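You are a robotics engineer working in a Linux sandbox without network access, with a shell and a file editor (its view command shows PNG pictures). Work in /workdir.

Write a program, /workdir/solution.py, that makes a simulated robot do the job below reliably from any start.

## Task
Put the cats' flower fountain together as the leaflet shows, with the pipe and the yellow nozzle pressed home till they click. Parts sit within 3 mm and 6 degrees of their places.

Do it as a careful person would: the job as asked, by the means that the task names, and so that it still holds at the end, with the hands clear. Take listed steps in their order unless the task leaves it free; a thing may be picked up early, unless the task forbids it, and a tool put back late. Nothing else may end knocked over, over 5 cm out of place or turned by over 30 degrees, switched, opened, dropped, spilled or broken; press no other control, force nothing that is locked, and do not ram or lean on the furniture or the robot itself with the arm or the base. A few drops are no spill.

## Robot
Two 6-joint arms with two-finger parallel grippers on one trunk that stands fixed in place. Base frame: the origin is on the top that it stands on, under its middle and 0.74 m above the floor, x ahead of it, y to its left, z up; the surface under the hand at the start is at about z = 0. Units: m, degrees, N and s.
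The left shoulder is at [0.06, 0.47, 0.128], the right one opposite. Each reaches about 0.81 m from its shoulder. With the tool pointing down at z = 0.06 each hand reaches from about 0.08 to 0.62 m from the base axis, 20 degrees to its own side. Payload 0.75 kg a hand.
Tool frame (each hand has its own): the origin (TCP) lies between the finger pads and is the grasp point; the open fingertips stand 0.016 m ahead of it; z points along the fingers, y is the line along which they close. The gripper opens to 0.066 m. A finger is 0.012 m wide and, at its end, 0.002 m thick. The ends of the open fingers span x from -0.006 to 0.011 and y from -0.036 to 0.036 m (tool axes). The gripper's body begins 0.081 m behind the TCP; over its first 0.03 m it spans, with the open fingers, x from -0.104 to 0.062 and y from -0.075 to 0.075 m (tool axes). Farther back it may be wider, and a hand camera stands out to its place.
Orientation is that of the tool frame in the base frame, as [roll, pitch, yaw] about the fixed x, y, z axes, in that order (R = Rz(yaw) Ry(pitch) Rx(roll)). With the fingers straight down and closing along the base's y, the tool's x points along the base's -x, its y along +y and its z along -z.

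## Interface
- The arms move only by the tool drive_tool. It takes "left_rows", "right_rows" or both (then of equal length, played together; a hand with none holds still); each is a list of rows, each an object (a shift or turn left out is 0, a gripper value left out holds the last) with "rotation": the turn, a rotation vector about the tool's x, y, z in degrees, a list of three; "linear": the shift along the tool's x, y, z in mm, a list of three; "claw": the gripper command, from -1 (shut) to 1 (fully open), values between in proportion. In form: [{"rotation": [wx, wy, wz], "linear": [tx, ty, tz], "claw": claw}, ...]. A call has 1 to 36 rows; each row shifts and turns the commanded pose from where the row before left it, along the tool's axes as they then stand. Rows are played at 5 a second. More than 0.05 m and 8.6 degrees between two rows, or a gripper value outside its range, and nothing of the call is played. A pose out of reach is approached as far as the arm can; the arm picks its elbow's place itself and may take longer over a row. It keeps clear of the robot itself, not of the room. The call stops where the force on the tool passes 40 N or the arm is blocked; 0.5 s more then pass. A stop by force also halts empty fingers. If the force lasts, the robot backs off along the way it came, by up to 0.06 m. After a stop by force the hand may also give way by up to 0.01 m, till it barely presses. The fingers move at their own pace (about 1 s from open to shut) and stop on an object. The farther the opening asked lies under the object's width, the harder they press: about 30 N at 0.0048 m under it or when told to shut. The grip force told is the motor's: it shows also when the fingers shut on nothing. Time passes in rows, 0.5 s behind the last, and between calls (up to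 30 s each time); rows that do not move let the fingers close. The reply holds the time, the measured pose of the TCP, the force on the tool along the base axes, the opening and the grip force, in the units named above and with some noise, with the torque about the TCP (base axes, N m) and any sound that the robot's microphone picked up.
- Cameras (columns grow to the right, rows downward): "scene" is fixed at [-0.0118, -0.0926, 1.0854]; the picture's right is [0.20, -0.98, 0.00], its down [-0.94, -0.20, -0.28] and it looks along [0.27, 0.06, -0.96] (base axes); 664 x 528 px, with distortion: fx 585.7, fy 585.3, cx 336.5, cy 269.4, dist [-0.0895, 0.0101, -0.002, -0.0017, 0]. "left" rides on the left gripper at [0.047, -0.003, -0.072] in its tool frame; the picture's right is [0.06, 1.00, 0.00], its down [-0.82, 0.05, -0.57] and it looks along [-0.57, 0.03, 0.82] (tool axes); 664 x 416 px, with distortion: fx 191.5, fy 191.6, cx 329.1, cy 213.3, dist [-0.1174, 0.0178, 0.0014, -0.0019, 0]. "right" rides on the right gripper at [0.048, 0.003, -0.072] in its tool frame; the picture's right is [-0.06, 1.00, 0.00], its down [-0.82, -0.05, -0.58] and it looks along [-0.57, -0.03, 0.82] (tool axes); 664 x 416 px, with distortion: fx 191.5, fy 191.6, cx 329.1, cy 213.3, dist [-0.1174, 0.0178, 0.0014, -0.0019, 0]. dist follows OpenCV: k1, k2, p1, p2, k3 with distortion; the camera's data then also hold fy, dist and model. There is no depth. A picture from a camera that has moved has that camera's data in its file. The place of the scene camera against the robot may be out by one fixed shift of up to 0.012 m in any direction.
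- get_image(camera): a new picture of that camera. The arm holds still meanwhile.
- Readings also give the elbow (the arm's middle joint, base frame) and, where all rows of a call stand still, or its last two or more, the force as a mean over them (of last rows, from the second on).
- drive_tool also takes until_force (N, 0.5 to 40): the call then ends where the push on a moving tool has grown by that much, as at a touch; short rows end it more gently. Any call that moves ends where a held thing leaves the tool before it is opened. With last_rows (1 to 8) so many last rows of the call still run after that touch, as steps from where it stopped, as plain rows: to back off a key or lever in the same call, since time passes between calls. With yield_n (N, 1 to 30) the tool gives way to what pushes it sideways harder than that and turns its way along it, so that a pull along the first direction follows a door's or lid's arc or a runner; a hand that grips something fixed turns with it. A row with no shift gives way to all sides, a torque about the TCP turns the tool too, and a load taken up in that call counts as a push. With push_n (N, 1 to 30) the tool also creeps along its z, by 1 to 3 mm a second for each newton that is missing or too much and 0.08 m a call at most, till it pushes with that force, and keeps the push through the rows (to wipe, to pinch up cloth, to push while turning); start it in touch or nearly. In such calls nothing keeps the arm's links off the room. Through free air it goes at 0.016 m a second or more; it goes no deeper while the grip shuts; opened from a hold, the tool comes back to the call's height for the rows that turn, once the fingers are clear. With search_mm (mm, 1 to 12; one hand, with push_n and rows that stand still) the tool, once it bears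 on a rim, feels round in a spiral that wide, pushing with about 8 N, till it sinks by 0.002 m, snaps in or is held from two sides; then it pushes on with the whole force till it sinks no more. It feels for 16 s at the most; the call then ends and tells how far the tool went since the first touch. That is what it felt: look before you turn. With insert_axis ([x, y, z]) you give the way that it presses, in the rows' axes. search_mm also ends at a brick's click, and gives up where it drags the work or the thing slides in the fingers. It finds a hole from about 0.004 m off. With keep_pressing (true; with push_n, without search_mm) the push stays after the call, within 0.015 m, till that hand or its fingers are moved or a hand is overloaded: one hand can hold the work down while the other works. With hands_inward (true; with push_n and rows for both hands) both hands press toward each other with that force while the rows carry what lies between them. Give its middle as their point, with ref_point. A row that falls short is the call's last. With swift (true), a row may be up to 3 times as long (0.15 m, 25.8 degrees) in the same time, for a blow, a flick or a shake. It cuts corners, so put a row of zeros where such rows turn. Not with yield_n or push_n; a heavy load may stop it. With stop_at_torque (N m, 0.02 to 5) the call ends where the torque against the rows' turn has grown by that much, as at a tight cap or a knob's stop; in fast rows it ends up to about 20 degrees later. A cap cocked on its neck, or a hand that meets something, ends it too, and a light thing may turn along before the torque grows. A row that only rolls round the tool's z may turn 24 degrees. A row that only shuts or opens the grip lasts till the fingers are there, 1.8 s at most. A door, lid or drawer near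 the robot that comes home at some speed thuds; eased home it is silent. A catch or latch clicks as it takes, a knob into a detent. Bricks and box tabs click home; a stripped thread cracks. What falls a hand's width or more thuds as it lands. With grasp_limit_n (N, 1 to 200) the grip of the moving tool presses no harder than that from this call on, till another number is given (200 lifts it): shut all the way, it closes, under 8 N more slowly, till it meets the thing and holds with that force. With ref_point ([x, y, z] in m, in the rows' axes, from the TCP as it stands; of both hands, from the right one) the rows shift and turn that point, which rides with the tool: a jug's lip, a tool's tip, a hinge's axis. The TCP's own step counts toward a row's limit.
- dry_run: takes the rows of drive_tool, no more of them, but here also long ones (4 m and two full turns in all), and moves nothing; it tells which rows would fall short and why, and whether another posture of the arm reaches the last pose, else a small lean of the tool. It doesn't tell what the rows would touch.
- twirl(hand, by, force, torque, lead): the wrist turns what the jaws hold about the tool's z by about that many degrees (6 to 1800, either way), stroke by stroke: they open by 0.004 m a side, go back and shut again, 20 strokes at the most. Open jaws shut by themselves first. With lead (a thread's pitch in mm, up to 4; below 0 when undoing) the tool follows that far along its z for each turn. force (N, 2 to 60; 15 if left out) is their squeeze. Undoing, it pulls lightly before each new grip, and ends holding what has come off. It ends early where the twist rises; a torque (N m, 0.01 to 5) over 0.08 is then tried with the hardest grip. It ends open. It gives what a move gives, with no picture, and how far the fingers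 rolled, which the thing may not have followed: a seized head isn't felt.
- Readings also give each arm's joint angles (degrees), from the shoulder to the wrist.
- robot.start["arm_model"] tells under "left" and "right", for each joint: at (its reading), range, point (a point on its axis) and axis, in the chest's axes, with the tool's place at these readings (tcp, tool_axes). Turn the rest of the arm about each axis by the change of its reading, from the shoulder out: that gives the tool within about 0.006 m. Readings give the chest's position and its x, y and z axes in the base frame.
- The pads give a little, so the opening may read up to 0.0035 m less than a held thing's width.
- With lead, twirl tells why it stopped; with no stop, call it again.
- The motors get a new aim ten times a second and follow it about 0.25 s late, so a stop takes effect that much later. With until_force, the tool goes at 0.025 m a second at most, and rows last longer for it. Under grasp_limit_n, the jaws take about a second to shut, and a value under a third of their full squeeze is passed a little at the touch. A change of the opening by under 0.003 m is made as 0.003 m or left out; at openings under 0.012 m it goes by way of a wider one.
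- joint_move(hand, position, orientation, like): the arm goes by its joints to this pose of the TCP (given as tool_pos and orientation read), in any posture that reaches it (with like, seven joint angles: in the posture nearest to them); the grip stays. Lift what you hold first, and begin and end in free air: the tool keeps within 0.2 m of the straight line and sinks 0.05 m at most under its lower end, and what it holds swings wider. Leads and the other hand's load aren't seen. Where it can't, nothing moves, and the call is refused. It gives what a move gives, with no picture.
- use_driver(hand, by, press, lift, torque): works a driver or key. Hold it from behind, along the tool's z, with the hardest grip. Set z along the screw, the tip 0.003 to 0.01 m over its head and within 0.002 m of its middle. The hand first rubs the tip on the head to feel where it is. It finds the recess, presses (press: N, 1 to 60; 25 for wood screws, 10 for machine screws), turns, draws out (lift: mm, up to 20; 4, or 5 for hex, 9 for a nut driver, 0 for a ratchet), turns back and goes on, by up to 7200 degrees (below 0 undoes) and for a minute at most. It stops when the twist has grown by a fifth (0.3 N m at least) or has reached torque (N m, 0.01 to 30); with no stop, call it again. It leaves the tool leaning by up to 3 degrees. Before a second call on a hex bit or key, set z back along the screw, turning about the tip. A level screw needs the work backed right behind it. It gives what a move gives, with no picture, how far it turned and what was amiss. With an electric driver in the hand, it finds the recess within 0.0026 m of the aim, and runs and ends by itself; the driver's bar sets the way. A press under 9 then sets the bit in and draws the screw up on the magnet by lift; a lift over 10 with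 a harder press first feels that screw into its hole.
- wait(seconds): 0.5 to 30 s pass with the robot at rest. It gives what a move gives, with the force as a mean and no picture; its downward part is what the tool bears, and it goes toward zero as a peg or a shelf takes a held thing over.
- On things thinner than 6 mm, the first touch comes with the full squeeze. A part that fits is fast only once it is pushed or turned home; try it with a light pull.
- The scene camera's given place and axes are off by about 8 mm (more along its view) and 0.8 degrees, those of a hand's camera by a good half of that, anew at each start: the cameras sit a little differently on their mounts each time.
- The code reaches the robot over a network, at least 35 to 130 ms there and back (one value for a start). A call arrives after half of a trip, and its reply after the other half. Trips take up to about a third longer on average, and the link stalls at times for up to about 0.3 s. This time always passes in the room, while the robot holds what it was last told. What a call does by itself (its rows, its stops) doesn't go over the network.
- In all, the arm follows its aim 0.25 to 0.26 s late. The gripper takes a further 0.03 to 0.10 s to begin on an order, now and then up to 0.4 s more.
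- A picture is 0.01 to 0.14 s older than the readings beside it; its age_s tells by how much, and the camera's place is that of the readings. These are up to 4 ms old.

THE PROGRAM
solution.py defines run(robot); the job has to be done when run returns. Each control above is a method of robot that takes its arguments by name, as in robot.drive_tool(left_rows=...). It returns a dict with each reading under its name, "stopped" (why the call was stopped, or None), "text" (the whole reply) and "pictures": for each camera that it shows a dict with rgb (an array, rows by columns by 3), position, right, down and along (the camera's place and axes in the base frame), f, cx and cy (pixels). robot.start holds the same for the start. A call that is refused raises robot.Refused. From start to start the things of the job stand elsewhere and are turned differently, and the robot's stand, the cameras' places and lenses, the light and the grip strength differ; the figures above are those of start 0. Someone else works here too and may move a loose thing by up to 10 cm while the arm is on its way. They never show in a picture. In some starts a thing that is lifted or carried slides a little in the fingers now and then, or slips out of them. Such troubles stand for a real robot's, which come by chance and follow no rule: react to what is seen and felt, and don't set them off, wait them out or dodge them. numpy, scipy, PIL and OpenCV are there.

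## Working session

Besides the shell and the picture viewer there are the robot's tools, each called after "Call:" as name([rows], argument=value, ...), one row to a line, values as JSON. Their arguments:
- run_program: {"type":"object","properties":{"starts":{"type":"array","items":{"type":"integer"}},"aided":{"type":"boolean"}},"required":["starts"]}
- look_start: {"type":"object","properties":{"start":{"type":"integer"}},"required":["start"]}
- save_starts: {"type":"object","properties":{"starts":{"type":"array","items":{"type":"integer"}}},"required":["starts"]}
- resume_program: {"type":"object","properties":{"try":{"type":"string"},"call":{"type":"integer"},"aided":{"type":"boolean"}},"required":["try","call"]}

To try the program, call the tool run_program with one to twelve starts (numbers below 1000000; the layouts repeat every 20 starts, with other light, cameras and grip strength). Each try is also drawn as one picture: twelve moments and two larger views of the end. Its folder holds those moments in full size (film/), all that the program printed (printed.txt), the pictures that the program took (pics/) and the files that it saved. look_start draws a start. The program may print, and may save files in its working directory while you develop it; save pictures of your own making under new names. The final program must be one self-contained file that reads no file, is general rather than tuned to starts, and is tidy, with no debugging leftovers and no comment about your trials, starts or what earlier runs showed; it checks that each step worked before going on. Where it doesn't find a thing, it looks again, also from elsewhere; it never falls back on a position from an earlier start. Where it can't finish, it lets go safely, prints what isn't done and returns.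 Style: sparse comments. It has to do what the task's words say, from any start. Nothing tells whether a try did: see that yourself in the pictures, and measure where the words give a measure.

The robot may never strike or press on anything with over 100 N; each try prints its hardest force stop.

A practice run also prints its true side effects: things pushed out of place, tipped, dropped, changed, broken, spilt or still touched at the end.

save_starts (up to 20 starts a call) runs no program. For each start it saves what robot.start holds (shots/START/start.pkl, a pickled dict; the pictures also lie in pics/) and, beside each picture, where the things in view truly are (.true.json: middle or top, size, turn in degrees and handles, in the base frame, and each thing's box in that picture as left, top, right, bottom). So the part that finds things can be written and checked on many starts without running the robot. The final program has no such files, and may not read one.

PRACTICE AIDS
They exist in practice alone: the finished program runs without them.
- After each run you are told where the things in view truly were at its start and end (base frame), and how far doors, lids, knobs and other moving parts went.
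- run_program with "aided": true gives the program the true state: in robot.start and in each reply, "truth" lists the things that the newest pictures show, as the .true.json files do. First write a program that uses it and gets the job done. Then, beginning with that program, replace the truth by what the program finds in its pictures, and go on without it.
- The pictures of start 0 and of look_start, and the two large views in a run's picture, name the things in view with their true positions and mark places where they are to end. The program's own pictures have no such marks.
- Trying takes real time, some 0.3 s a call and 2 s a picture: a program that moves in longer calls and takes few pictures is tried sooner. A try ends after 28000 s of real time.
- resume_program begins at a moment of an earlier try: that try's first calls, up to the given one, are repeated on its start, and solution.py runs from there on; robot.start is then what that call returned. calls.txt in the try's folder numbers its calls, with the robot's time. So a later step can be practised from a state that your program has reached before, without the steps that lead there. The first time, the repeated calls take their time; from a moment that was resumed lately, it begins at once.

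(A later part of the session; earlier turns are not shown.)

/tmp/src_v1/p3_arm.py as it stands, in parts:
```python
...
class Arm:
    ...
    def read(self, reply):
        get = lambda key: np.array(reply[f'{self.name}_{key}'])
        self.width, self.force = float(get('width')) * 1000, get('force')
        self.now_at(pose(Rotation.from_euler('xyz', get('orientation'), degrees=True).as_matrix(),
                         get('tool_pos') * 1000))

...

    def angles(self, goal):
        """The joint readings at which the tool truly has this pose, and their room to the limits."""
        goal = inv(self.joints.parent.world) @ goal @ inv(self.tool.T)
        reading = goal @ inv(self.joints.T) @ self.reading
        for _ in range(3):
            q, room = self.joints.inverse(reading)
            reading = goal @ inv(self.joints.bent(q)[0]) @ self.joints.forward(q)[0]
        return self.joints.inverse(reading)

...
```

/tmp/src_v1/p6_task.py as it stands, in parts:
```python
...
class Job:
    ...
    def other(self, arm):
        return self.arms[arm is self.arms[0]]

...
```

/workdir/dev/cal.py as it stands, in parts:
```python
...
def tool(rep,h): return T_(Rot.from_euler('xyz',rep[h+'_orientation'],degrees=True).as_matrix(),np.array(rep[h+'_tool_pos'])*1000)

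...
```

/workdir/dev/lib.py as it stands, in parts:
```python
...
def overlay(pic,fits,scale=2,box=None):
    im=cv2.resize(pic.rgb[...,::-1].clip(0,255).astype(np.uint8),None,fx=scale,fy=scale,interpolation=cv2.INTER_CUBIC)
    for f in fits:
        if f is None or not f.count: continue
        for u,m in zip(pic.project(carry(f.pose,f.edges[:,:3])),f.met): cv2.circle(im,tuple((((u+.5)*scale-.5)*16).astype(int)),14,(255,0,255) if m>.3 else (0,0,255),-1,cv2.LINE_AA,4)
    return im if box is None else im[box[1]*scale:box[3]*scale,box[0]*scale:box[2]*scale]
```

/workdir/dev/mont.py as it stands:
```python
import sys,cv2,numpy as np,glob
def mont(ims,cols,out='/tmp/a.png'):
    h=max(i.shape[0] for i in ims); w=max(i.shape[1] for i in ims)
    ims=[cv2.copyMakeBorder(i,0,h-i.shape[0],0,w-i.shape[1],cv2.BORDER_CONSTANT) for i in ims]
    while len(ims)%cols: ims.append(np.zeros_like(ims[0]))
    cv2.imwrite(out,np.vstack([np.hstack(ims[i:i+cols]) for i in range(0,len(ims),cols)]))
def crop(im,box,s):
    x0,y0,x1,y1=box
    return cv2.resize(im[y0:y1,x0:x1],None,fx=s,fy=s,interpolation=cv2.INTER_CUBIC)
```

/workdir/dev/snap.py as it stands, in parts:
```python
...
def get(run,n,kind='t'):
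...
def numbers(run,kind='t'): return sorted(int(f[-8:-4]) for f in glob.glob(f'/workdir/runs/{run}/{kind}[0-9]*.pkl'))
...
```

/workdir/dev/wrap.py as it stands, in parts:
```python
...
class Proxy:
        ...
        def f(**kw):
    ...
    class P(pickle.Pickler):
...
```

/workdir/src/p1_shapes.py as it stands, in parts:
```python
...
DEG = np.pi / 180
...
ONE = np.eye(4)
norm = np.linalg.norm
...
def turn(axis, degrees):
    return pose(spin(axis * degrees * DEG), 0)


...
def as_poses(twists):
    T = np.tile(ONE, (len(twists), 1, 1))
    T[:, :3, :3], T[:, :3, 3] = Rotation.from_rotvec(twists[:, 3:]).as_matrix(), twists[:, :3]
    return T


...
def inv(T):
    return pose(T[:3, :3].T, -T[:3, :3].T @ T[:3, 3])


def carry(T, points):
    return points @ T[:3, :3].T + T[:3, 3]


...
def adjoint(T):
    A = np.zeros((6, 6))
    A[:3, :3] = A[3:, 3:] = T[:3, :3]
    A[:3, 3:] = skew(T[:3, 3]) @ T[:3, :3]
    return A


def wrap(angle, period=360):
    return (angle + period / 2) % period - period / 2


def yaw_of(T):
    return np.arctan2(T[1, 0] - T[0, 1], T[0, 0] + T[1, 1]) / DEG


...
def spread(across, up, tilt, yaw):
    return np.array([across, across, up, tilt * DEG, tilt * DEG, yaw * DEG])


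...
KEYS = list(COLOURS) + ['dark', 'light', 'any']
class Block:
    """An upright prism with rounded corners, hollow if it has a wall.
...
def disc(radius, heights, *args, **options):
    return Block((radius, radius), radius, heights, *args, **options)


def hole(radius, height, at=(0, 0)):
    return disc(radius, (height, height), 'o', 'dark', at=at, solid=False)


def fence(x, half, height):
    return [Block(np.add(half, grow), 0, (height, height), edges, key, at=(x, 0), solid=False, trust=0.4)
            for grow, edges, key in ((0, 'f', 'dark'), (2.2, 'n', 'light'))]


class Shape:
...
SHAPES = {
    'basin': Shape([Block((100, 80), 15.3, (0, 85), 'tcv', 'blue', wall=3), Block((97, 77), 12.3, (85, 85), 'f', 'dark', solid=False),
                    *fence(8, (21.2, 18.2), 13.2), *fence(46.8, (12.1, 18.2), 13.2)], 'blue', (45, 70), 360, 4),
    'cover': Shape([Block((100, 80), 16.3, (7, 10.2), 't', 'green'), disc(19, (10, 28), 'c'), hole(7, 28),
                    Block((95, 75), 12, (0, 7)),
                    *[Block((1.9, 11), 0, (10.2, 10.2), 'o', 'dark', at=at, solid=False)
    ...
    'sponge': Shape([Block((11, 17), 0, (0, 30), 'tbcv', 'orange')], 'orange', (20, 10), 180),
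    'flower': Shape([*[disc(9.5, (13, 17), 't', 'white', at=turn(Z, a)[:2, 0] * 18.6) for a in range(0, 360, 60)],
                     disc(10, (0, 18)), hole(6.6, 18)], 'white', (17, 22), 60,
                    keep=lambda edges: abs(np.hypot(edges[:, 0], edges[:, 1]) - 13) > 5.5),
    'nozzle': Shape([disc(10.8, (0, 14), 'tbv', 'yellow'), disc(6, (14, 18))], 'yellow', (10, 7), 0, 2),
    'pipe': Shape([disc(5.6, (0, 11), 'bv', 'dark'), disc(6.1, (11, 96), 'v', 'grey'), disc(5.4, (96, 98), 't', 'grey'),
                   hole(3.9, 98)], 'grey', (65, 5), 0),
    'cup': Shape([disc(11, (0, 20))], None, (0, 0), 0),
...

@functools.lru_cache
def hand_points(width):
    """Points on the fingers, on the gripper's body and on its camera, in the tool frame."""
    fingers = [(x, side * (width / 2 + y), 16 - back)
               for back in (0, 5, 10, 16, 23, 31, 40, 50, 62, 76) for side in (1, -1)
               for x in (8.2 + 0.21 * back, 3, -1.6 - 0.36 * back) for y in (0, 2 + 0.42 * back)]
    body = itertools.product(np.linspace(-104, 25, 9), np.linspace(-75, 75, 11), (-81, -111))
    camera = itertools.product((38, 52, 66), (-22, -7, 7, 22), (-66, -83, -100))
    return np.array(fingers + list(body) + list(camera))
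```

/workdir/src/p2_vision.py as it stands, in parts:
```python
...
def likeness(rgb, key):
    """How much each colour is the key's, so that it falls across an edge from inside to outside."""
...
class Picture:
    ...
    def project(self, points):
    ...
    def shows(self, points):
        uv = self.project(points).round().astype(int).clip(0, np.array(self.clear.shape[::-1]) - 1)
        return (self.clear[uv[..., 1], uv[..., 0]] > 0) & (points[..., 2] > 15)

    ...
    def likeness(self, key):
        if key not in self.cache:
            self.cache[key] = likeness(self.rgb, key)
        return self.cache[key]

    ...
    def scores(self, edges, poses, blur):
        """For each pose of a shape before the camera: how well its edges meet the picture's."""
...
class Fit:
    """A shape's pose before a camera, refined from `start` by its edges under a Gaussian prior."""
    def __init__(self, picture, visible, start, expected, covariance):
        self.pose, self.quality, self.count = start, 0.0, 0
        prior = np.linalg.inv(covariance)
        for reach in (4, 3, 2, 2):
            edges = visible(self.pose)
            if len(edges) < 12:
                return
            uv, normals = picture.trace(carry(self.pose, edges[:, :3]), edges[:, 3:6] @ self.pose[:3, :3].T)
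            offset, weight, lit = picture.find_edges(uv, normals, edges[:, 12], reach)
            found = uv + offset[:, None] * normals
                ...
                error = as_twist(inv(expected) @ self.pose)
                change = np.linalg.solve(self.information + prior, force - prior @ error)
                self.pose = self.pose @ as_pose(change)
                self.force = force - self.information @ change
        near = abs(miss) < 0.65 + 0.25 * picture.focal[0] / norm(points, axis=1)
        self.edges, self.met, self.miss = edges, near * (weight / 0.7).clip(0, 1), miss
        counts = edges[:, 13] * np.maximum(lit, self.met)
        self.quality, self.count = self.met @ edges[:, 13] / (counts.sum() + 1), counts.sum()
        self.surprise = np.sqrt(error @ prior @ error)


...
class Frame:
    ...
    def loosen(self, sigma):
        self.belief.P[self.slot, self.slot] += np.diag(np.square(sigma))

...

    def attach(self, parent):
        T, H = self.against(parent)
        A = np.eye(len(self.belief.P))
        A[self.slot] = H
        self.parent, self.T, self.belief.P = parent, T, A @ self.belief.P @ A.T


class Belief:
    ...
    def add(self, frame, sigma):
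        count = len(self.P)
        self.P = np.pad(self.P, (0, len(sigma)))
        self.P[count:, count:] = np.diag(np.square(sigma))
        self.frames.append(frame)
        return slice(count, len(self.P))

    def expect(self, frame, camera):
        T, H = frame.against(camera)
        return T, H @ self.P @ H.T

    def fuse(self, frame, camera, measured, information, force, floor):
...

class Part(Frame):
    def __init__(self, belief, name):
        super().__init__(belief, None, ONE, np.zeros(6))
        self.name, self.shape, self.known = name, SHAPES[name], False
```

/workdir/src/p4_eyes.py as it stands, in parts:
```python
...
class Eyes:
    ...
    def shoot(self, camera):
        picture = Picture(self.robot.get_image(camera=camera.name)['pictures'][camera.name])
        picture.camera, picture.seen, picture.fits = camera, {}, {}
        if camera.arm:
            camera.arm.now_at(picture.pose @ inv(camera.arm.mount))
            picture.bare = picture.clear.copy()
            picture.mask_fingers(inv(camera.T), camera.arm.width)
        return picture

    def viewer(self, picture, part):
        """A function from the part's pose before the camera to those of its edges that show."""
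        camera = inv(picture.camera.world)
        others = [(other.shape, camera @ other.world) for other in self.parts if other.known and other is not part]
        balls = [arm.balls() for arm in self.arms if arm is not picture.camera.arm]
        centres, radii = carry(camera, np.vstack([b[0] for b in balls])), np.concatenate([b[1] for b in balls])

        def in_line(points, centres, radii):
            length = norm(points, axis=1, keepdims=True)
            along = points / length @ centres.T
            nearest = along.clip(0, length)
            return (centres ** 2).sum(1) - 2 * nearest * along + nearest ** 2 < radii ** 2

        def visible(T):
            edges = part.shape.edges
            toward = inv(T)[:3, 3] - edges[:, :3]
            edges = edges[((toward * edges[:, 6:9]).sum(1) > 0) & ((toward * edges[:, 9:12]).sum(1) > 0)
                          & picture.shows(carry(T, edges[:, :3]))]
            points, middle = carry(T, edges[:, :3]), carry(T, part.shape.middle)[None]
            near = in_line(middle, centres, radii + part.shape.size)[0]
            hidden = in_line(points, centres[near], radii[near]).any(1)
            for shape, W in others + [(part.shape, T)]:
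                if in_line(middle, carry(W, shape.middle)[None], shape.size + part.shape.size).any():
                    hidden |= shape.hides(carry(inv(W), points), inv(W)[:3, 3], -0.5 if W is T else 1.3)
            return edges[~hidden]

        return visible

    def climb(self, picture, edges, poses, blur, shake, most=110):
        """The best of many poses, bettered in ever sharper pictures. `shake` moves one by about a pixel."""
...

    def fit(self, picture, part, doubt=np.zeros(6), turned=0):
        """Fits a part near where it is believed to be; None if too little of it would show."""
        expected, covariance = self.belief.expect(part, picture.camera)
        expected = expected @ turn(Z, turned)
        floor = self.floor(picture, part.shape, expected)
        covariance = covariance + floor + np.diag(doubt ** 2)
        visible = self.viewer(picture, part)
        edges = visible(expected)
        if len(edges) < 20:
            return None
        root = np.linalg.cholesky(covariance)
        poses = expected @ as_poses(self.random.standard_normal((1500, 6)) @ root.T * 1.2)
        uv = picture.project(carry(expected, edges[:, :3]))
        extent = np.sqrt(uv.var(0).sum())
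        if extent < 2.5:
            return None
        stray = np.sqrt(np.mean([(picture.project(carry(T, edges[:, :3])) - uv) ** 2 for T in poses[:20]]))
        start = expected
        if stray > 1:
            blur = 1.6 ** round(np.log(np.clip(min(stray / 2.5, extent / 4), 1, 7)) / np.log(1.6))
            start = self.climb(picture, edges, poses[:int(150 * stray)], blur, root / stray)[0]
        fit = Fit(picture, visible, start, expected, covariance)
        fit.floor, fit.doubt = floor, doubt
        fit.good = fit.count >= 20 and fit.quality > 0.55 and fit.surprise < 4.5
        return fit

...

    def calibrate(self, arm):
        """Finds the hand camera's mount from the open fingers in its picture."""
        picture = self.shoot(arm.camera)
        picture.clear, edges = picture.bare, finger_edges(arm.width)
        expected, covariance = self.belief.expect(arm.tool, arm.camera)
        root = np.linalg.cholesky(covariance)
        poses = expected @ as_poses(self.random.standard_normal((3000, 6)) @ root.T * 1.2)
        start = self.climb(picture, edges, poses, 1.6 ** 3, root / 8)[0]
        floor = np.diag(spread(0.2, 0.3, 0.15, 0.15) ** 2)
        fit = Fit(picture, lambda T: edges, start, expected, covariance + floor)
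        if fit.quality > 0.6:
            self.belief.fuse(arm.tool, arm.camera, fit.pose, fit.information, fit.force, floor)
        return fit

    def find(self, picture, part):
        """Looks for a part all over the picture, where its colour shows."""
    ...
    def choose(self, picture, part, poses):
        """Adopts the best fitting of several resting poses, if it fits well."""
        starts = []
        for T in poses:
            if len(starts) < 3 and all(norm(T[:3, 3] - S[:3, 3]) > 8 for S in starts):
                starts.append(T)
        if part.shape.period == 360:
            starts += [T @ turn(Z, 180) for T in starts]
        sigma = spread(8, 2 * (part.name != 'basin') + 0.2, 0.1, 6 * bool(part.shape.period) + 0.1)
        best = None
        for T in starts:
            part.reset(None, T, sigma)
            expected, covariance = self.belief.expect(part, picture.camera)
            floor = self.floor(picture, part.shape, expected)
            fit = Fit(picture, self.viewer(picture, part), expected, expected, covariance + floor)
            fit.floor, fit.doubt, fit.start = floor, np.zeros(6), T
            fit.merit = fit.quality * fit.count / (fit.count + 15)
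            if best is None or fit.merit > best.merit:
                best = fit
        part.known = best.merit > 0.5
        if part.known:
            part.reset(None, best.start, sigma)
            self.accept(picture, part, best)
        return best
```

View /tmp/a.png

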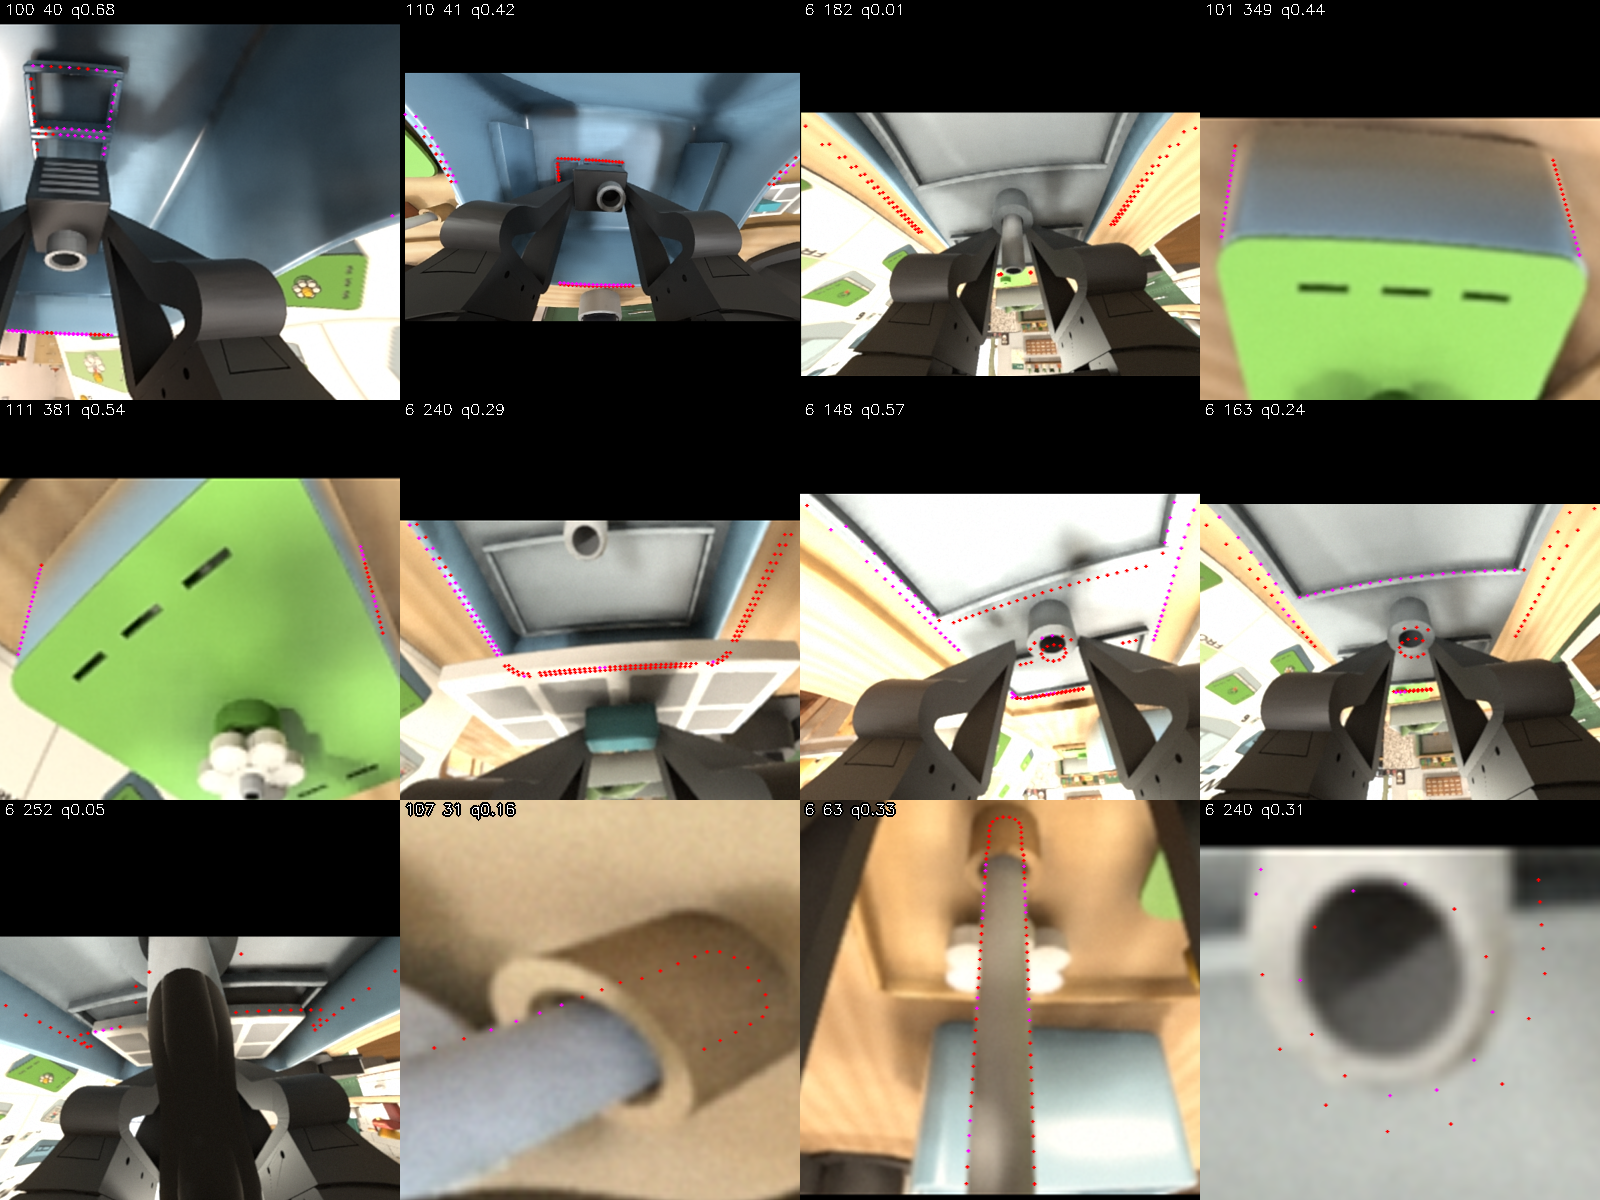

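```bash
cd /workdir/runs/010_start6 && awk '/^#13[6-9] |^#14[0-9] |^#15[0-9] |^#16[0-5] /{p=1} /^#166 /{p=0} p' trace.txt | cut -c1-190 | head -60; grep -E "^#(5|6|7|8|19|21) " trace.txt | cut -c1-200
```

```text
#136 LEFT bas:0.63/135/1.6(0.5 -0.1 -0.2 y0.3 t0/0) hol!0.52/206/0.7 pip!0.36/84/3.0(0.3 0.3 -0.3 y0.0 t1/0) pum:0.56/90/2.6
#137 t291.9 l 7  [ 297.7   57.8  164.8] F [-1.9  3.1 -5.0] w26.2  stops so far: 2, the hardest at 44 N
#138 LEFT bas:0.55/225/2.0(0.5 -0.1 -0.2 y0.3 t0/0) hol:0.82/219/2.6 pip!0.54/90/1.1(0.3 -0.1 -0.2 y0.0 t0/0) pum:0.59/100/0.6
== install holder call 138
== plan holder [ 288.5   60.9   55.3]/-99 call 138
== plan -> [right,g(21,165,20),[ 288.5   60.9   55.3]/-99]
== fetch holder right g(21,165,20) call 138
#139 t299.4 l 17  [ 279.0  441.8  218.9] F [ 6.1 -2.9  3.5] w26.2  stops so far: 2, the hardest at 44 N
#140 t303.8 r 19  [ 397.9 -267.1  182.7] F [-7.8 -3.8 -2.3] w66.1  stops so far: 2, the hardest at 44 N
#141 t305.4 r 3  [ 399.2 -266.5  183.1] F [-0.2 -0.4  0.7] w41.0  stops so far: 2, the hardest at 44 N
#142 RIGHT bas:0.95/56/2.1(0.5 -0.1 -0.2 y0.3 t0/0) cov!0.12/179/1.3 hol!0.85/222/7.7(-0.1 -0.1 -0.1 y-0.0 t0/0) fil!0.44/167/4.6 fil:0.89/28/1.9
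#143 t308.6 r 11  [ 401.2 -265.3   84.0] F [ 0.9  0.3  4.1] w41.0  stops so far: 2, the hardest at 44 N
#144 RIGHT bas:0.81/69/1.1(0.5 -0.1 -0.2 y0.3 t0/0) cov!0.11/124/0.6 hol!0.37/179/7.1(-0.1 -0.1 -0.1 y-0.0 t0/0) fil!0.55/130/6.3 fil!0.93/27/6.5
#145 t310.5 r 5  [ 402.2 -264.8   49.4] F [ 1.7 -0.4  2.9] w41.0  stops so far: 2, the hardest at 44 N
#146 RIGHT bas:0.63/60/0.8(0.5 -0.1 -0.2 y0.3 t0/0) cov!0.03/124/0.3 hol!0.25/152/3.9(-0.1 -0.1 -0.1 y-0.0 t0/0) fil!0.43/65/5.0 fil!0.24/21/0.4
#147 t312.0 r 3  [ 402.7 -263.8   39.0] F [ 1.5 -0.4  3.2] w41.0  stops so far: 2, the hardest at 44 N
#148 RIGHT bas!0.50/58/2.2(0.5 -0.1 -0.2 y0.3 t0/0) cov!0.08/108/1.0 hol!0.36/139/4.7(-0.1 -0.1 -0.1 y-0.0 t0/0) fil!0.57/46/4.6
#149 RIGHT bas:0.55/58/1.9(0.5 -0.1 -0.2 y0.3 t0/0) cov!0.04/124/0.3 hol!0.37/141/5.1(-0.1 -0.1 -0.1 y-0.0 t0/0) fil:0.79/43/3.3
#150 t314.0 r 3  [ 402.2 -263.2   38.8] F [ 0.5 -0.5  4.5] w23.2  stops so far: 2, the hardest at 44 N
#151 t316.2 r 8  [ 402.5 -262.6   63.5] F [ 0.5  1.1 -6.7] w23.2  stops so far: 2, the hardest at 44 N
#152 RIGHT cov!0.09/120/0.3 hol!0.19/113/4.6(-0.7 3.4 -0.3 y11.1 t0/0) fil!0.25/97/5.8 fil!0.39/23/0.5
   OFF holder (-0.7 3.4 -0.3 y11.1 t0/0)
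   OFFYAW holder -11.090269263424219
#153 t318.9 r 9  [ 399.8 -264.5  188.1] F [ 1.2  0.8 -6.1] w23.2  stops so far: 2, the hardest at 44 N
== fetch -> True
== put holder right g(21,165,20) 0.0 call 153
#154 t323.6 l 18  [ 212.9  203.5  241.7] F [ 0.9  0.4  3.2] w26.2  stops so far: 2, the hardest at 44 N
#155 LEFT bas:0.62/343/3.0(0.5 -0.1 -0.2 y0.3 t0/0) hol:0.69/107/0.7 fil:0.80/139/0.8 fil:0.92/148/1.0 pip:0.57/92/1.8(0.1 -0.1 0.2 y0.0 t0/0) pum!0.47/100/0.8
   OFF holder (0.4 3.2 -0.1 y0.2 t0/0)
#156 t327.6 r 16  [ 287.4   67.3  186.4] F [ -7.3 -15.7  -7.0] w22.8  stops so far: 2, the hardest at 44 N
#157 RIGHT cov!0.19/108/1.6 hol!0.90/115/4.7(2.4 2.8 -11.0 y0.7 t1/1)
   OFF holder (2.5 2.8 -11.0 y0.7 t1/1)
#158 LEFT bas:0.55/232/2.7(0.5 -0.1 -0.2 y0.3 t0/0) hol:0.62/188/1.8(-0.1 -1.0 0.8 y-0.2 t1/1) fil:0.72/82/0.8 fil:0.93/40/0.7 pum!0.35/103/0.9
#159 t329.5 r 4  [ 295.7   69.4  175.6] F [-1.9 -4.6  0.3] w22.8  stops so far: 2, the hardest at 44 N
#160 RIGHT cov!0.20/104/1.2 hol!0.17/96/4.8(-0.9 -2.0 0.1 y0.2 t0/0)
#161 LEFT bas:0.61/221/2.3(0.5 -0.0 -0.2 y0.3 t0/0) hol:0.56/203/1.9(-1.0 -1.8 0.4 y0.1 t0/0) fil:0.76/82/0.7 fil:0.87/68/1.0 pum!0.35/97/0.8
#162 t331.3 r 4  [ 292.8   70.3  160.2] F [  9.4  17.8   1.3] w22.8  stops so far: 2, the hardest at 44 N
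#163 RIGHT cov!0.22/108/0.7 hol!0.07/101/2.8(-0.9 -1.9 -0.0 y-0.7 t1/1)
#164 LEFT bas:0.57/195/2.0(0.5 -0.0 -0.2 y0.3 t0/0) hol!0.55/210/1.2(-0.8 -1.5 0.1 y-0.4 t1/1) fil:1.00/34/0.4 fil:0.93/138/0.7 pum!0.29/21/0.9
#165 t333.0 r 3  [ 293.0   70.3  161.8] F [  6.3  11.9   0.2] w22.8  stops so far: 2, the hardest at 44 N
#5 SCENE
#6 SCENE bas:0.56/406/2.8(0.2 -0.5 -0.6 y-0.1 t0/0) cov!0.98/115/5.2 hol!0.88/296/6.0 fil!0.99/167/6.4 fil!0.96/167/6.4 pip:0.66/106/4.3(-0.5 0.2 -0.1 y0.0 t0/0) pum!0.22/119/0.4 flo:0.93/58/2.8 spo:0
#7 LEFT bas!0.09/223/2.7(0.2 -0.5 -0.5 y-0.1 t0/0) cov:0.83/147/1.8 pip:0.63/106/1.9(-0.1 0.1 -0.0 y0.0 t0/0) pum:0.85/124/2.0 flo:0.92/61/1.1 spo:0.70/93/1.5 noz:0.85/20/0.5
#8 RIGHT hol:0.71/163/1.6 fil:0.72/167/3.8 fil!0.94/167/4.7
#19 RIGHT bas:0.80/20/1.6(0.3 -0.7 -0.4 y0.2 t0/0) hol!0.79/274/5.0 fil!0.63/161/5.1 fil:1.00/49/3.5
#21 RIGHT bas!0.37/347/6.4(0.4 -0.6 -0.4 y0.1 t0/0) cov!0.26/197/1.8 pip:0.66/106/2.9(-0.1 0.2 -0.0 y0.0 t0/0) pum!0.16/69/0.7 flo!0.11/46/0.8 spo!0.26/66/0.6 noz!0.25/24/0.4
```

```bash
cd /workdir/dev && cat ins.py tr.sh sh.py | head -50; python3 ins.py '010_start*' pump,sponge,filter,nozzle 2>&1 | cut -c1-170 | head -34
```

```text
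import sys,re,glob,pickle,numpy as np
NAMES={'fountain basin':'basin','fountain pump':'pump','intake sponge':'sponge','filter holder':'holder','carbon filter':'filter','fountain cover':'cover','fountain flower':'flower','riser pipe':'pipe','yellow nozzle':'nozzle'}
for run in sorted(glob.glob('/workdir/runs/'+sys.argv[1])):
    print('#####',run.split('/')[-1]); log=pickle.load(open(run+'/log.pkl','rb')); on=False
    for l in open(run+'/trace.txt'):
        if l.startswith('== put'): w=l.split(); name,h,g=w[2:5]
        if l.startswith('== insert'): on=True; out='%s %s %s:'%(name,h[0],g)
        if on and re.match(r'#\d+ t',l):
            n=int(l[1:].split()[0]); k,kw,r=log[n-1]
            if 'search_mm' in kw: out+=' | S#%d %.1f went%s %s F%.0f %s'%(n,r[h+'_tool_pos'][2]*1e3,np.array(r.get('the %s tool went since the first touch'%h,0))*1e3,(r['stopped'] or '')[26:50],r.get(h+'_mean force',[0,0,0])[2],[(a,b) for a,b in r.items() if 'sound' in a or 'hear' in a] or '')
            else: out+=' %.1f(%.0f)%s%s'%(r[h+'_tool_pos'][2]*1e3,r[h+'_force'][2],'STOP' if r['stopped'] else '',[(a,b) for a,b in r.items() if 'sound' in a or 'hear' in a] or '')
        if on and l.startswith('== release'):
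            on=False; n=int(l.split()[-1]); T=[]
            for k,kw,r in log[n-1:n+7]:
                if k=='get_image':
                    t=[t for t in r.get('truth',[]) if NAMES.get(t['name'])==name and t['centre'][2]>.02]
                    if t: T.append('%d-%d t%d'%(t[-1]['foot_top_z'][0]*1e3+.5,t[-1]['foot_top_z'][1]*1e3+.5,t[-1]['tilt']))
            if len(sys.argv)<3 or name in sys.argv[2]: print(out,'=>',T[:1],T[-1:])
#!/bin/bash
# tr.sh run from to keep-regex : trace lines by call number, only the fits of the named parts
python3 - "$@" <<'P'
import sys,re,glob
run=glob.glob('/workdir/runs/'+sys.argv[1])[0]; a,b=int(sys.argv[2]),int(sys.argv[3]); keep=sys.argv[4].split(',') if len(sys.argv)>4 else None; n=0
for l in open(run+'/trace.txt'):
    m=re.match(r'#(\d+)',l)
    if m: n=int(m.group(1))
    if not a<=n<=b or re.match(r'(left|right|chest)',l): continue
    if keep: l=re.sub(r' (bas|pum|spo|pip|hol|fil|cov|flo|noz)[:!][\d./]+(\([^)]*\))?',lambda m:m.group(0) if m.group(1) in keep else '',l)
    l=re.sub(r"'insert_axis': \[[^]]*\]",'',l).replace("; the commanded pose is now the measured one",'').replace("{'grasp_limit_n': 200}",'grip'); l=re.sub(r"'stopped in row[^}]*","",l); l=re.sub(r' +',' ',l).replace('[ ','[')
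    print(l.rstrip()[:300])
P
import sys,glob
from mont import *
run=glob.glob('/workdir/runs/%s'%sys.argv[1])[0]
ims=[]
for a in sys.argv[2:]:
    im=cv2.imread('%s/o%04d.jpg'%(run,int(a)))
    im=im[:480,100:900] if im.shape[0]<600 else im[200:900,100:1250]; im=cv2.resize(im,(800,480)); cv2.putText(im,a,(5,20),0,.7,(255,255,255),2); ims.append(im)
mont(ims,2)
##### 010_start100
pump l g(24,180,20): 42.7(1) 41.6(3) 41.5(7) | S#48 33.5 went[-0.3  1.  -7.9] d): it sank and bears ag F6  => ['6-48 t1'] ['6-47 t0']
sponge l g(24,0,10): 46.7(3) 44.3(2) 42.9(2) 41.0(4) 40.0(3) 39.9(3) | S#84 24.4 went[-0.4  2.5 -9.7] d): the held thing left  F6  => ['6-36 t0'] ['6-36 t0']
##### 010_start101
pump l g(24,0,0): 51.9(-1) | S#46 40.0 went[-2.7  5.2 -9.4] d): it sank and bears ag F6  => ['6-48 t1'] ['6-47 t0']
sponge l g(24,0,10): 46.4(2) 45.1(-0) 41.8(2) 41.8(2) => ['6-37 t1'] ['6-36 t0']
filter r g(19,0,-10): 88.7(3) 87.2(2) 83.8(3) 82.9(8) => ['58-82 t0'] ['58-82 t0']
filter r g(19,0,0): 89.2(0) 87.8(2) 85.9(3) 83.4(5) 83.4(10) => ['58-82 t0'] ['58-82 t0']
nozzle l g(12,15,10): 158.2(3) | S#362 149.7 went[ 1.  -0.6 -7.5] d): it sank and bears ag F13 [('heard', 'snap, snap')] => ['126-145 t1'] ['126-144 t0']
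##### 010_start107
pump l g(24,90,0): 47.5(1) 44.3(0) 41.0(1) 38.4(3) 36.4(7) 36.5(6) => ['6-47 t1'] ['6-47 t0']
sponge l g(24,0,10): 43.9(0) 42.6(2) 38.9(2) 38.2(1) | S#82 31.0 went[ 0.3 -0.3  0. ] d): the held thing left  F6  => ['6-36 t1'] ['6-36 t0']
filter r g(19,0,10): 90.4(1) 88.8(4) 88.4(-1) | S#204 83.8 went[ 0.3  0.3 -4.5]  F7  => ['58-82 t0'] ['58-82 t0']
filter l g(19,180,0): 90.8(2) 89.1(4) 89.0(11) | S#266 85.2 went[ 0.   0.1 -3.7] d): it sank and bears ag F7  => ['58-82 t0'] ['58-82 t0']
nozzle l g(12,15,0): 152.6(4) | S#395 142.7 went[ 1.6 -1.5 -9. ] d): it sank and bears ag F14 [('heard', 'snap, snap')] => ['126-145 t1'] ['126-144 t0']
##### 010_start110
pump l g(24,90,-10): 48.1(1) 45.6(2) 42.0(3) 39.3(4) 39.3(5) | S#51 39.4 went[0.8 1.6 0.1]  F7  => ['6-48 t1'] ['6-47 t0']
sponge l g(24,0,0): 50.6(5) 47.4(4) 42.9(2) 41.5(7) 41.4(7) => ['6-36 t0'] ['6-36 t0']
filter r g(19,0,0): 89.6(3) 88.5(4) 85.4(3) 84.5(5) 84.5(2) => ['58-82 t0'] ['58-82 t0']
filter r g(19,0,10): 97.8(3) 97.2(5) | S#240 92.0 went[-0.2 -2.1 -5.2] nd): it sank and bears a F8  => ['58-82 t0'] ['58-82 t0']
nozzle l g(12,15,10): 162.3(3) 162.2(0) | S#377 154.1 went[ 1.9 -2.1 -6.4] d): it sank and bears ag F14 [('heard', 'snap')] => ['124-151 t21'] ['124-150 t19']
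##### 010_start111
pump r g(24,0,0): 52.0(1) 51.1(1) 48.6(2) 46.3(-0) 43.6(4) 43.5(5) => ['6-47 t0'] ['6-47 t0']
sponge r g(24,180,0): 41.8(2) 38.0(2) 35.2(5) 35.0(7) => ['6-36 t0'] ['6-36 t0']
filter r g(19,0,0): 89.6(4) 85.4(2) 84.3(3) 84.0(7) => ['58-82 t0'] ['58-82 t0']
filter r g(19,0,0): 96.7(0) 94.8(2) 92.0(1) 93.6(-2) => ['59-85 t1'] ['58-82 t0']
nozzle l g(12,330,45): 152.9(-2) | S#391 140.9 went[  1.   -3.7 -10.5] d): it sank and bears ag F11 [('heard', 'snap')] => ['124-151 t21'] ['124-151 t20']
##### 010_start6
pump l g(24,90,0): 40.5(2) 38.4(3) 35.3(2) 34.5(6) => ['6-47 t0'] ['6-47 t0']
sponge l g(24,0,0): 12.6(15) 12.5(19) 12.5(24) 12.5(28) 12.6(30) 12.6(33) 13.5(1)STOP => [] []
filter r g(19,0,10): 92.6(2) 89.4(2) 87.6(2) 87.4(4) => ['58-82 t0'] ['58-82 t0']
filter r g(19,0,38): 93.8(1) 96.0(0) | S#251 90.2 went[-2.3  4.7 -0.4]  F6  => ['62-88 t2'] ['58-89 t7']
nozzle l g(12,15,0): 151.3(4) 150.3(8) 150.1(6) | S#388 143.1 went[-0.6  0.  -6.9] d): it sank and bears ag F12 [('heard', 'snap, snap')] => ['126-145 t3'] ['126-145 t2']
```

```bash
cd /workdir && export OMP_NUM_THREADS=1 && python3 - <<'EOF'
p='src/p1_shapes.py'; s=open(p).read()
def rep(a,b):
    global s
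    assert a in s,a
    s=s.replace(a,b)
rep('''    return [Block(np.add(half, grow), 0, (height, height), edges, key, at=(x, 0), solid=False, trust=0.4)
            for grow, edges, key in ((0, 'f', 'dark'), (2.2, 'n', 'light'))]
''','''    return [Block(half, 0, (height, height), 'f', 'dark', at=(x, 0), solid=False, trust=0.5),
            Block(np.add(half, 2.2), 0, (0, height), 'n', 'light', at=(x, 0), wall=2.2, trust=0.3)]
''')
rep("""Shape([disc(5.6, (0, 11), 'bv', 'dark'), disc(6.1, (11, 96), 'v', 'grey'), disc(5.4, (96, 98), 't', 'grey'),
                   hole(3.9, 98)], 'grey', (65, 5), 0),""","""Shape([disc(5.8, (0, 11), 'bv', 'dark'), disc(6.1, (11, 97), 'tv', 'grey'), hole(3.7, 98)], 'grey', (65, 5), 0),""")
rep("""    'flower': Shape(""","""    'squeezed sponge': Shape([Block((11, 13), 0, (0, 30), 'tbc', 'orange')], 'orange', (20, 10), 180, 2,
                             keep=lambda edges: abs(edges[:, 4]) > 0.5),
    'flower': Shape(""")
rep("disc(10, (0, 18)), hole(6.6, 18)]","disc(10, (0, 18)), disc(17, (13, 16)), hole(6.4, 18)]")
a=s.index('@functools.lru_cache')
s=s[:a]+'''@functools.lru_cache
def hand_points(width):
    """Points on the fingers, on the gripper's body and on its camera, in the tool frame."""
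    fingers = [(x, side * (width / 2 + y), 16 - back)
               for back in (0, 5, 10, 16, 23, 31, 40, 48, 56, 66, 76, 86) for side in (1, -1)
               for x in (8.2 + 0.21 * back, 3 - 0.07 * back, -1.6 - 0.36 * back) for y in (0, 2 + 0.42 * back)]
    body = itertools.product(np.linspace(-104, 25, 12), np.linspace(-75, 75, 13), (-78, -111))
    camera = itertools.product((34, 45, 56, 68), np.linspace(-24, 24, 5), (-63, -80, -100))
    return np.array(fingers + list(body) + list(camera))
'''
open(p,'w').write(s)

p='src/p2_vision.py'; s=open(p).read()
rep("self.pose, self.quality, self.count = start, 0.0, 0","self.pose, self.quality, self.count, self.merit, self.surprise = start, 0, 0, 0, 0")
rep('''        self.surprise = np.sqrt(error @ prior @ error)
''','''        self.merit, self.surprise = self.quality * self.count / (self.count + 10), np.sqrt(error @ prior @ error)
''')
rep('''    def attach(self, parent):
''','''    def move(self, T):
        A = np.eye(len(self.belief.P))
        A[self.slot, self.slot] = adjoint(inv(T))
        self.T, self.belief.P = self.T @ T, A @ self.belief.P @ A.T

    def attach(self, parent):
''')
a=s.index('class Part(Frame)')
s=s[:a]+'''# How far a part may have gone unnoticed, by its state.
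PLAY = {'loose': spread(6, 0.5, 0.3, 5), 'held': spread(3, 3, 5, 4), 'put': spread(3, 4, 4, 4), 'seated': spread(0.7, 0.3, 0.7, 1)}


class Part(Frame):
    def __init__(self, belief, name):
        super().__init__(belief, None, ONE, np.zeros(6))
        self.name, self.shape, self.known, self.state = name, SHAPES[name], False, 'loose'

    @property
    def root(self):
        return self.parent.root if isinstance(self.parent, Part) else self

    @property
    def middle(self):
        return carry(self.world, self.shape.middle)
'''
open(p,'w').write(s)

p='src/p4_eyes.py'; s=open(p).read()
rep("picture.camera, picture.seen, picture.fits = camera, {}, {}","picture.camera, picture.seen, picture.missed = camera, {}, []")
rep("others = [(other.shape, camera @ other.world) for other in self.parts if other.known and other is not part]","others = [(other.shape, camera @ other.world) for other in self.parts if other.root.known and other.known and other is not part]")
a=s.index('    def fit(self'); b=s.index('    def calibrate')
s=s[:a]+'''    def fit(self, picture, part, tries=1):
        """Fits a part near where it is believed to be; None if too little of it would show."""
        expected, covariance = self.belief.expect(part, picture.camera)
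        floor = self.floor(picture, part.shape, expected)
        visible = self.viewer(picture, part)
        edges = visible(expected)
        if len(edges) < 18:
            return None
        uv = picture.project(carry(expected, edges[:, :3]))
        extent = np.sqrt(uv.var(0).sum())
        if extent < 2.5:
            return None
        root = np.linalg.cholesky(covariance + floor)
        draw = lambda count: expected @ as_poses(self.random.standard_normal((count, 6)) @ root.T * 1.2)
        stray = np.sqrt(np.mean([(picture.project(carry(T, edges[:, :3])) - uv) ** 2 for T in draw(20)]))
        starts = [expected] if stray < 3 else []
        for k in range(tries if stray > 1 else 0):
            blur = 1.6 ** round(np.log(np.clip(min(stray / (3 + 2 * k), extent / 4), 1, 7)) / np.log(1.6))
            starts.append(self.climb(picture, edges, draw(min(int(200 * stray), 3000)), blur, root / stray)[0])
        fits = [Fit(picture, visible, start, expected, covariance + floor) for start in starts]
        fit = max(fits, key=lambda fit: fit.merit - 0.002 * fit.surprise ** 2)
        fit.floor = floor
        fit.good = fit.merit > np.interp(stray, (1.5, 5), (0.42, 0.52)) and fit.surprise < 4.8
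        return fit

    def accept(self, picture, part, fit):
        self.belief.fuse(part, picture.camera, fit.pose, fit.information, fit.force, fit.floor)
        picture.seen[part] = fit

    def doubt(self, picture, part, fit):
        """Allows that the part has moved or the arm is not where it seems, if that fits clearly better."""
        before = self.belief.P.copy()
        part.loosen(PLAY[part.state])
        if part.root is not part and all(other.root is not part.root for other in picture.seen):
            part.root.loosen(PLAY[part.root.state])
        if picture.camera.arm and not picture.seen and part.state != 'held':
            picture.camera.arm.doubt()
        wide = self.fit(picture, part, 3)
        if wide and wide.good and wide.merit > max(0.55, fit.merit + 0.08 * (fit.surprise < 4.8) - 0.02):
            return wide
        self.belief.P = before
        return fit

    def look(self, camera, *wanted):
        """Takes a picture and updates the belief by all known parts in it, the clearest first."""
        picture = self.shoot(camera)
        fits = {part: self.fit(picture, part) for part in self.parts if part.known and part.root.known and part.shape.colour}
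        for part in sorted(filter(fits.get, fits), key=lambda part: -fits[part].merit * fits[part].count ** 0.15):
            fit = self.fit(picture, part) if picture.seen else fits[part]
            if fit and not (fit.good and fit.quality > 0.75):
                if part in wanted and fit.count > 25 or fit.count > 100 and not fit.good and not picture.seen:
                    fit = self.doubt(picture, part, fit)
            if fit and fit.good:
                self.accept(picture, part, fit)
            elif fit and fit.count > 30 and fit.quality < 0.35:
                picture.missed.append(part)
        return picture

    def turned(self, picture, part):
        """By how many edge points the part fits better when it is turned half round."""
        met = []
        for _ in range(2):
            fit = self.fit(picture, part)
            met.append(fit.met.sum() if fit and fit.count else 0)
            part.move(turn(Z, 180))
        return met[1] - met[0]

'''+s[b:]
rep('''            fit.floor, fit.doubt, fit.start = floor, np.zeros(6), T
            fit.merit = fit.quality * fit.count / (fit.count + 15)
''','''            fit.floor, fit.start = floor, T
''')
open(p,'w').write(s)

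p='src/p3_arm.py'; s=open(p).read()
rep('''    def angles(self, goal):
''','''    def doubt(self):
        self.joints.loosen(np.full(10, 0.25 * DEG))
        self.camera.loosen(spread(0.5, 0.5, 0.1, 0.1))
        self.tool.loosen(spread(1, 1, 0.3, 0.3))

    def angles(self, goal):
''')
open(p,'w').write(s)
EOF
cd dev && cat > t7.py <<'EOF'
# find test on survey pictures of the cheat runs
from snap import *
import multiprocessing as mp
def one(a):
    run,n=a; e,cam,tr=get(run,n); out=[]
    for k,part in enumerate(e.parts):
        if not part.shape.colour or (len(sys.argv)>2 and part.name not in sys.argv[2]): continue
        e,cam,tr=get(run,n); part=e.parts[k]
        for q in e.parts: q.state='loose'
        p=e.shoot(cam); W=part.world; f0=e.fit(p,part)
        inview=bool(f0 and f0.count>=15 and p.shows(carry(inv(cam.world)@W,part.shape.hull)).mean()>.9)
        if not inview: continue
        tw=e.turned(p,part) if part.shape.period==360 else 0
        for q in e.parts:
            if q.shape.size<=part.shape.size and q.shape.colour and q.name!=part.name: q.known=False
        part.known=False; f=e.find(p,part)
        ok=part.known and norm((part.world-W)[:2,3])<6 and (not part.shape.period or abs(wrap(yaw_of(part.world)-yaw_of(W),part.shape.period))<8)
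        out.append((part.name,cam.name=='scene','%s%.0f/%.0f%s'%('' if ok else 'WRONG' if part.known else 'x',100*(f.merit if f else 0),100*f0.merit,'(%d)'%tw if tw else '')+('' if ok else '@%s:%d'%(run[9:],n))))
    return out
jobs=[(os.path.basename(r),n) for r in sorted(glob.glob('/workdir/runs/'+sys.argv[1])) for n in numbers(os.path.basename(r))[1:10] if n not in (7,8)]
with mp.Pool(2) as P: R=[x for o in P.map(one,jobs,1) for x in o]
for name in SHAPES:
    for sc in (1,0):
        A=[r[2] for r in R if r[:2]==(name,sc)]
        if A: print(name,'scene' if sc else 'hand',len(A),*(a if a[0] in 'xW' or '(' in a else a.split('/')[0] for a in A))
EOF
time python3 t7.py '010_start*'
```

```text
basin scene 6 77/72(-4) 69/69(-32) 73/74(-42) 85/86(-39) 80/77(-28) 86/87(-31)
basin hand 6 66/71(-4) 66/66(0) WRONG74/76(-28)@100:16 WRONG77/75(-13)@101:21 61/60(-8) 66/63(0)
cover scene 6 WRONG95/95@100:6 x36/94@101:6 x29/92@107:6 95 95 91
cover hand 3 67 x35/61@110:21 x7/7@6:21
holder scene 6 83 78 80 92 84 WRONG85/51@6:6
holder hand 9 94 87 93 93 82 94 94 71 91
filter scene 12 WRONG87/55@100:6 WRONG86/53@100:6 65 62 87 84 86 73 87 74 88 WRONG86/82@6:6
filter hand 2 83 61
pump scene 6 WRONG77/15(-40)@100:6 76/75(-26) 77/77(-35) 75/75(-31) 77/77(-32) 73/69(-36)
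pump hand 13 80/80(-53) 79/77(-37) 82/76(-39) 77/77(-39) 76/76(-30) 66/69(-43) 75/80(-37) 80/77(-35) 73/74(-28) 80/79(-34) WRONG54/77(-33)@6:12 70/62(-33) x28/3(0)@6:21
sponge scene 6 WRONG78/10@100:6 79 74 72 79 78
sponge hand 13 66 84 76 83 72 83 70 80 68 85 56 x47/41@6:14 x16/21@6:21
flower scene 6 WRONG82/82@100:6 81 77 83 81 74
flower hand 18 82 81 76 84 81 77 80 77 76 81 80 77 82 80 73 76 76 73
nozzle scene 6 x44/23@100:6 54 58 53 52 55
nozzle hand 22 68 68 67 75 74 65 70 74 74 67 78 71 66 67 56 x47/42@111:10 71 68 x31/22@6:10 54 x41/35@6:14 x0/17@6:21
pipe scene 6 x25/8@100:6 x49/50@101:6 x47/64@107:6 x16/64@110:6 x32/74@111:6 x13/59@6:6
pipe hand 13 x19/81@100:12 x9/65@100:14 81 67 74 69 82 x48/61@110:14 73 x9/46@111:14 78 70 x49/40@6:21
real	0m38.464s
user	1m10.622s
sys	0m3.045s
```

```bash
cd /workdir/dev && export OMP_NUM_THREADS=1 && cat > t8.py <<'EOF'
from snap import *
ims=[]
for spec in sys.argv[1:]:
    run,n,name=spec.split(':'); run='010_start'+run if '_' not in run else run.replace('_','_start'); n=int(n)
    e,cam,tr=get(run,n,'t' if numbers(run,'t') else 's'); part=[q for q in e.parts if q.name==name][0]; p=e.shoot(cam); f0=e.fit(p,part); part.known=False
    for q in e.parts:
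        if q.shape.size<=part.shape.size and q.shape.colour: q.known=False
    f=e.find(p,part); im=overlay(p,[f],1); like=(p.likeness(KEYS.index(part.shape.colour))*255).astype(np.uint8)
    if f0 and f0.count: print(spec,f.merit,f0.merit,[p.scores(part.shape.edges,np.array([f.pose,f0.pose]),b) for b in (1,2.56,4.1)])
    ims+=[im[:400],cv2.cvtColor(like,cv2.COLOR_GRAY2BGR)[:400]]
mont([cv2.resize(i,(500,300)) for i in ims],4)
EOF
python3 t8.py 101:6:cover 100:12:pipe 100:14:pipe 111:6:pipe
```

```text
101:6:cover 0.3646200508259548 0.9443955181915206 [array([ 0.25,  0.50]), array([ 0.28,  0.41]), array([ 0.33,  0.35])]
100:12:pipe 0.18852498886690866 0.8098577610532144 [array([ 0.14,  0.51]), array([ 0.18,  0.50]), array([ 0.19,  0.48])]
100:14:pipe 0.08968614471646455 0.649529151525115 [array([ 0.16,  0.41]), array([ 0.19,  0.39]), array([ 0.19,  0.38])]
111:6:pipe 0.3233944074651452 0.7389169261569069 [array([ 0.29,  0.40]), array([ 0.37,  0.31]), array([ 0.37,  0.28])]
```

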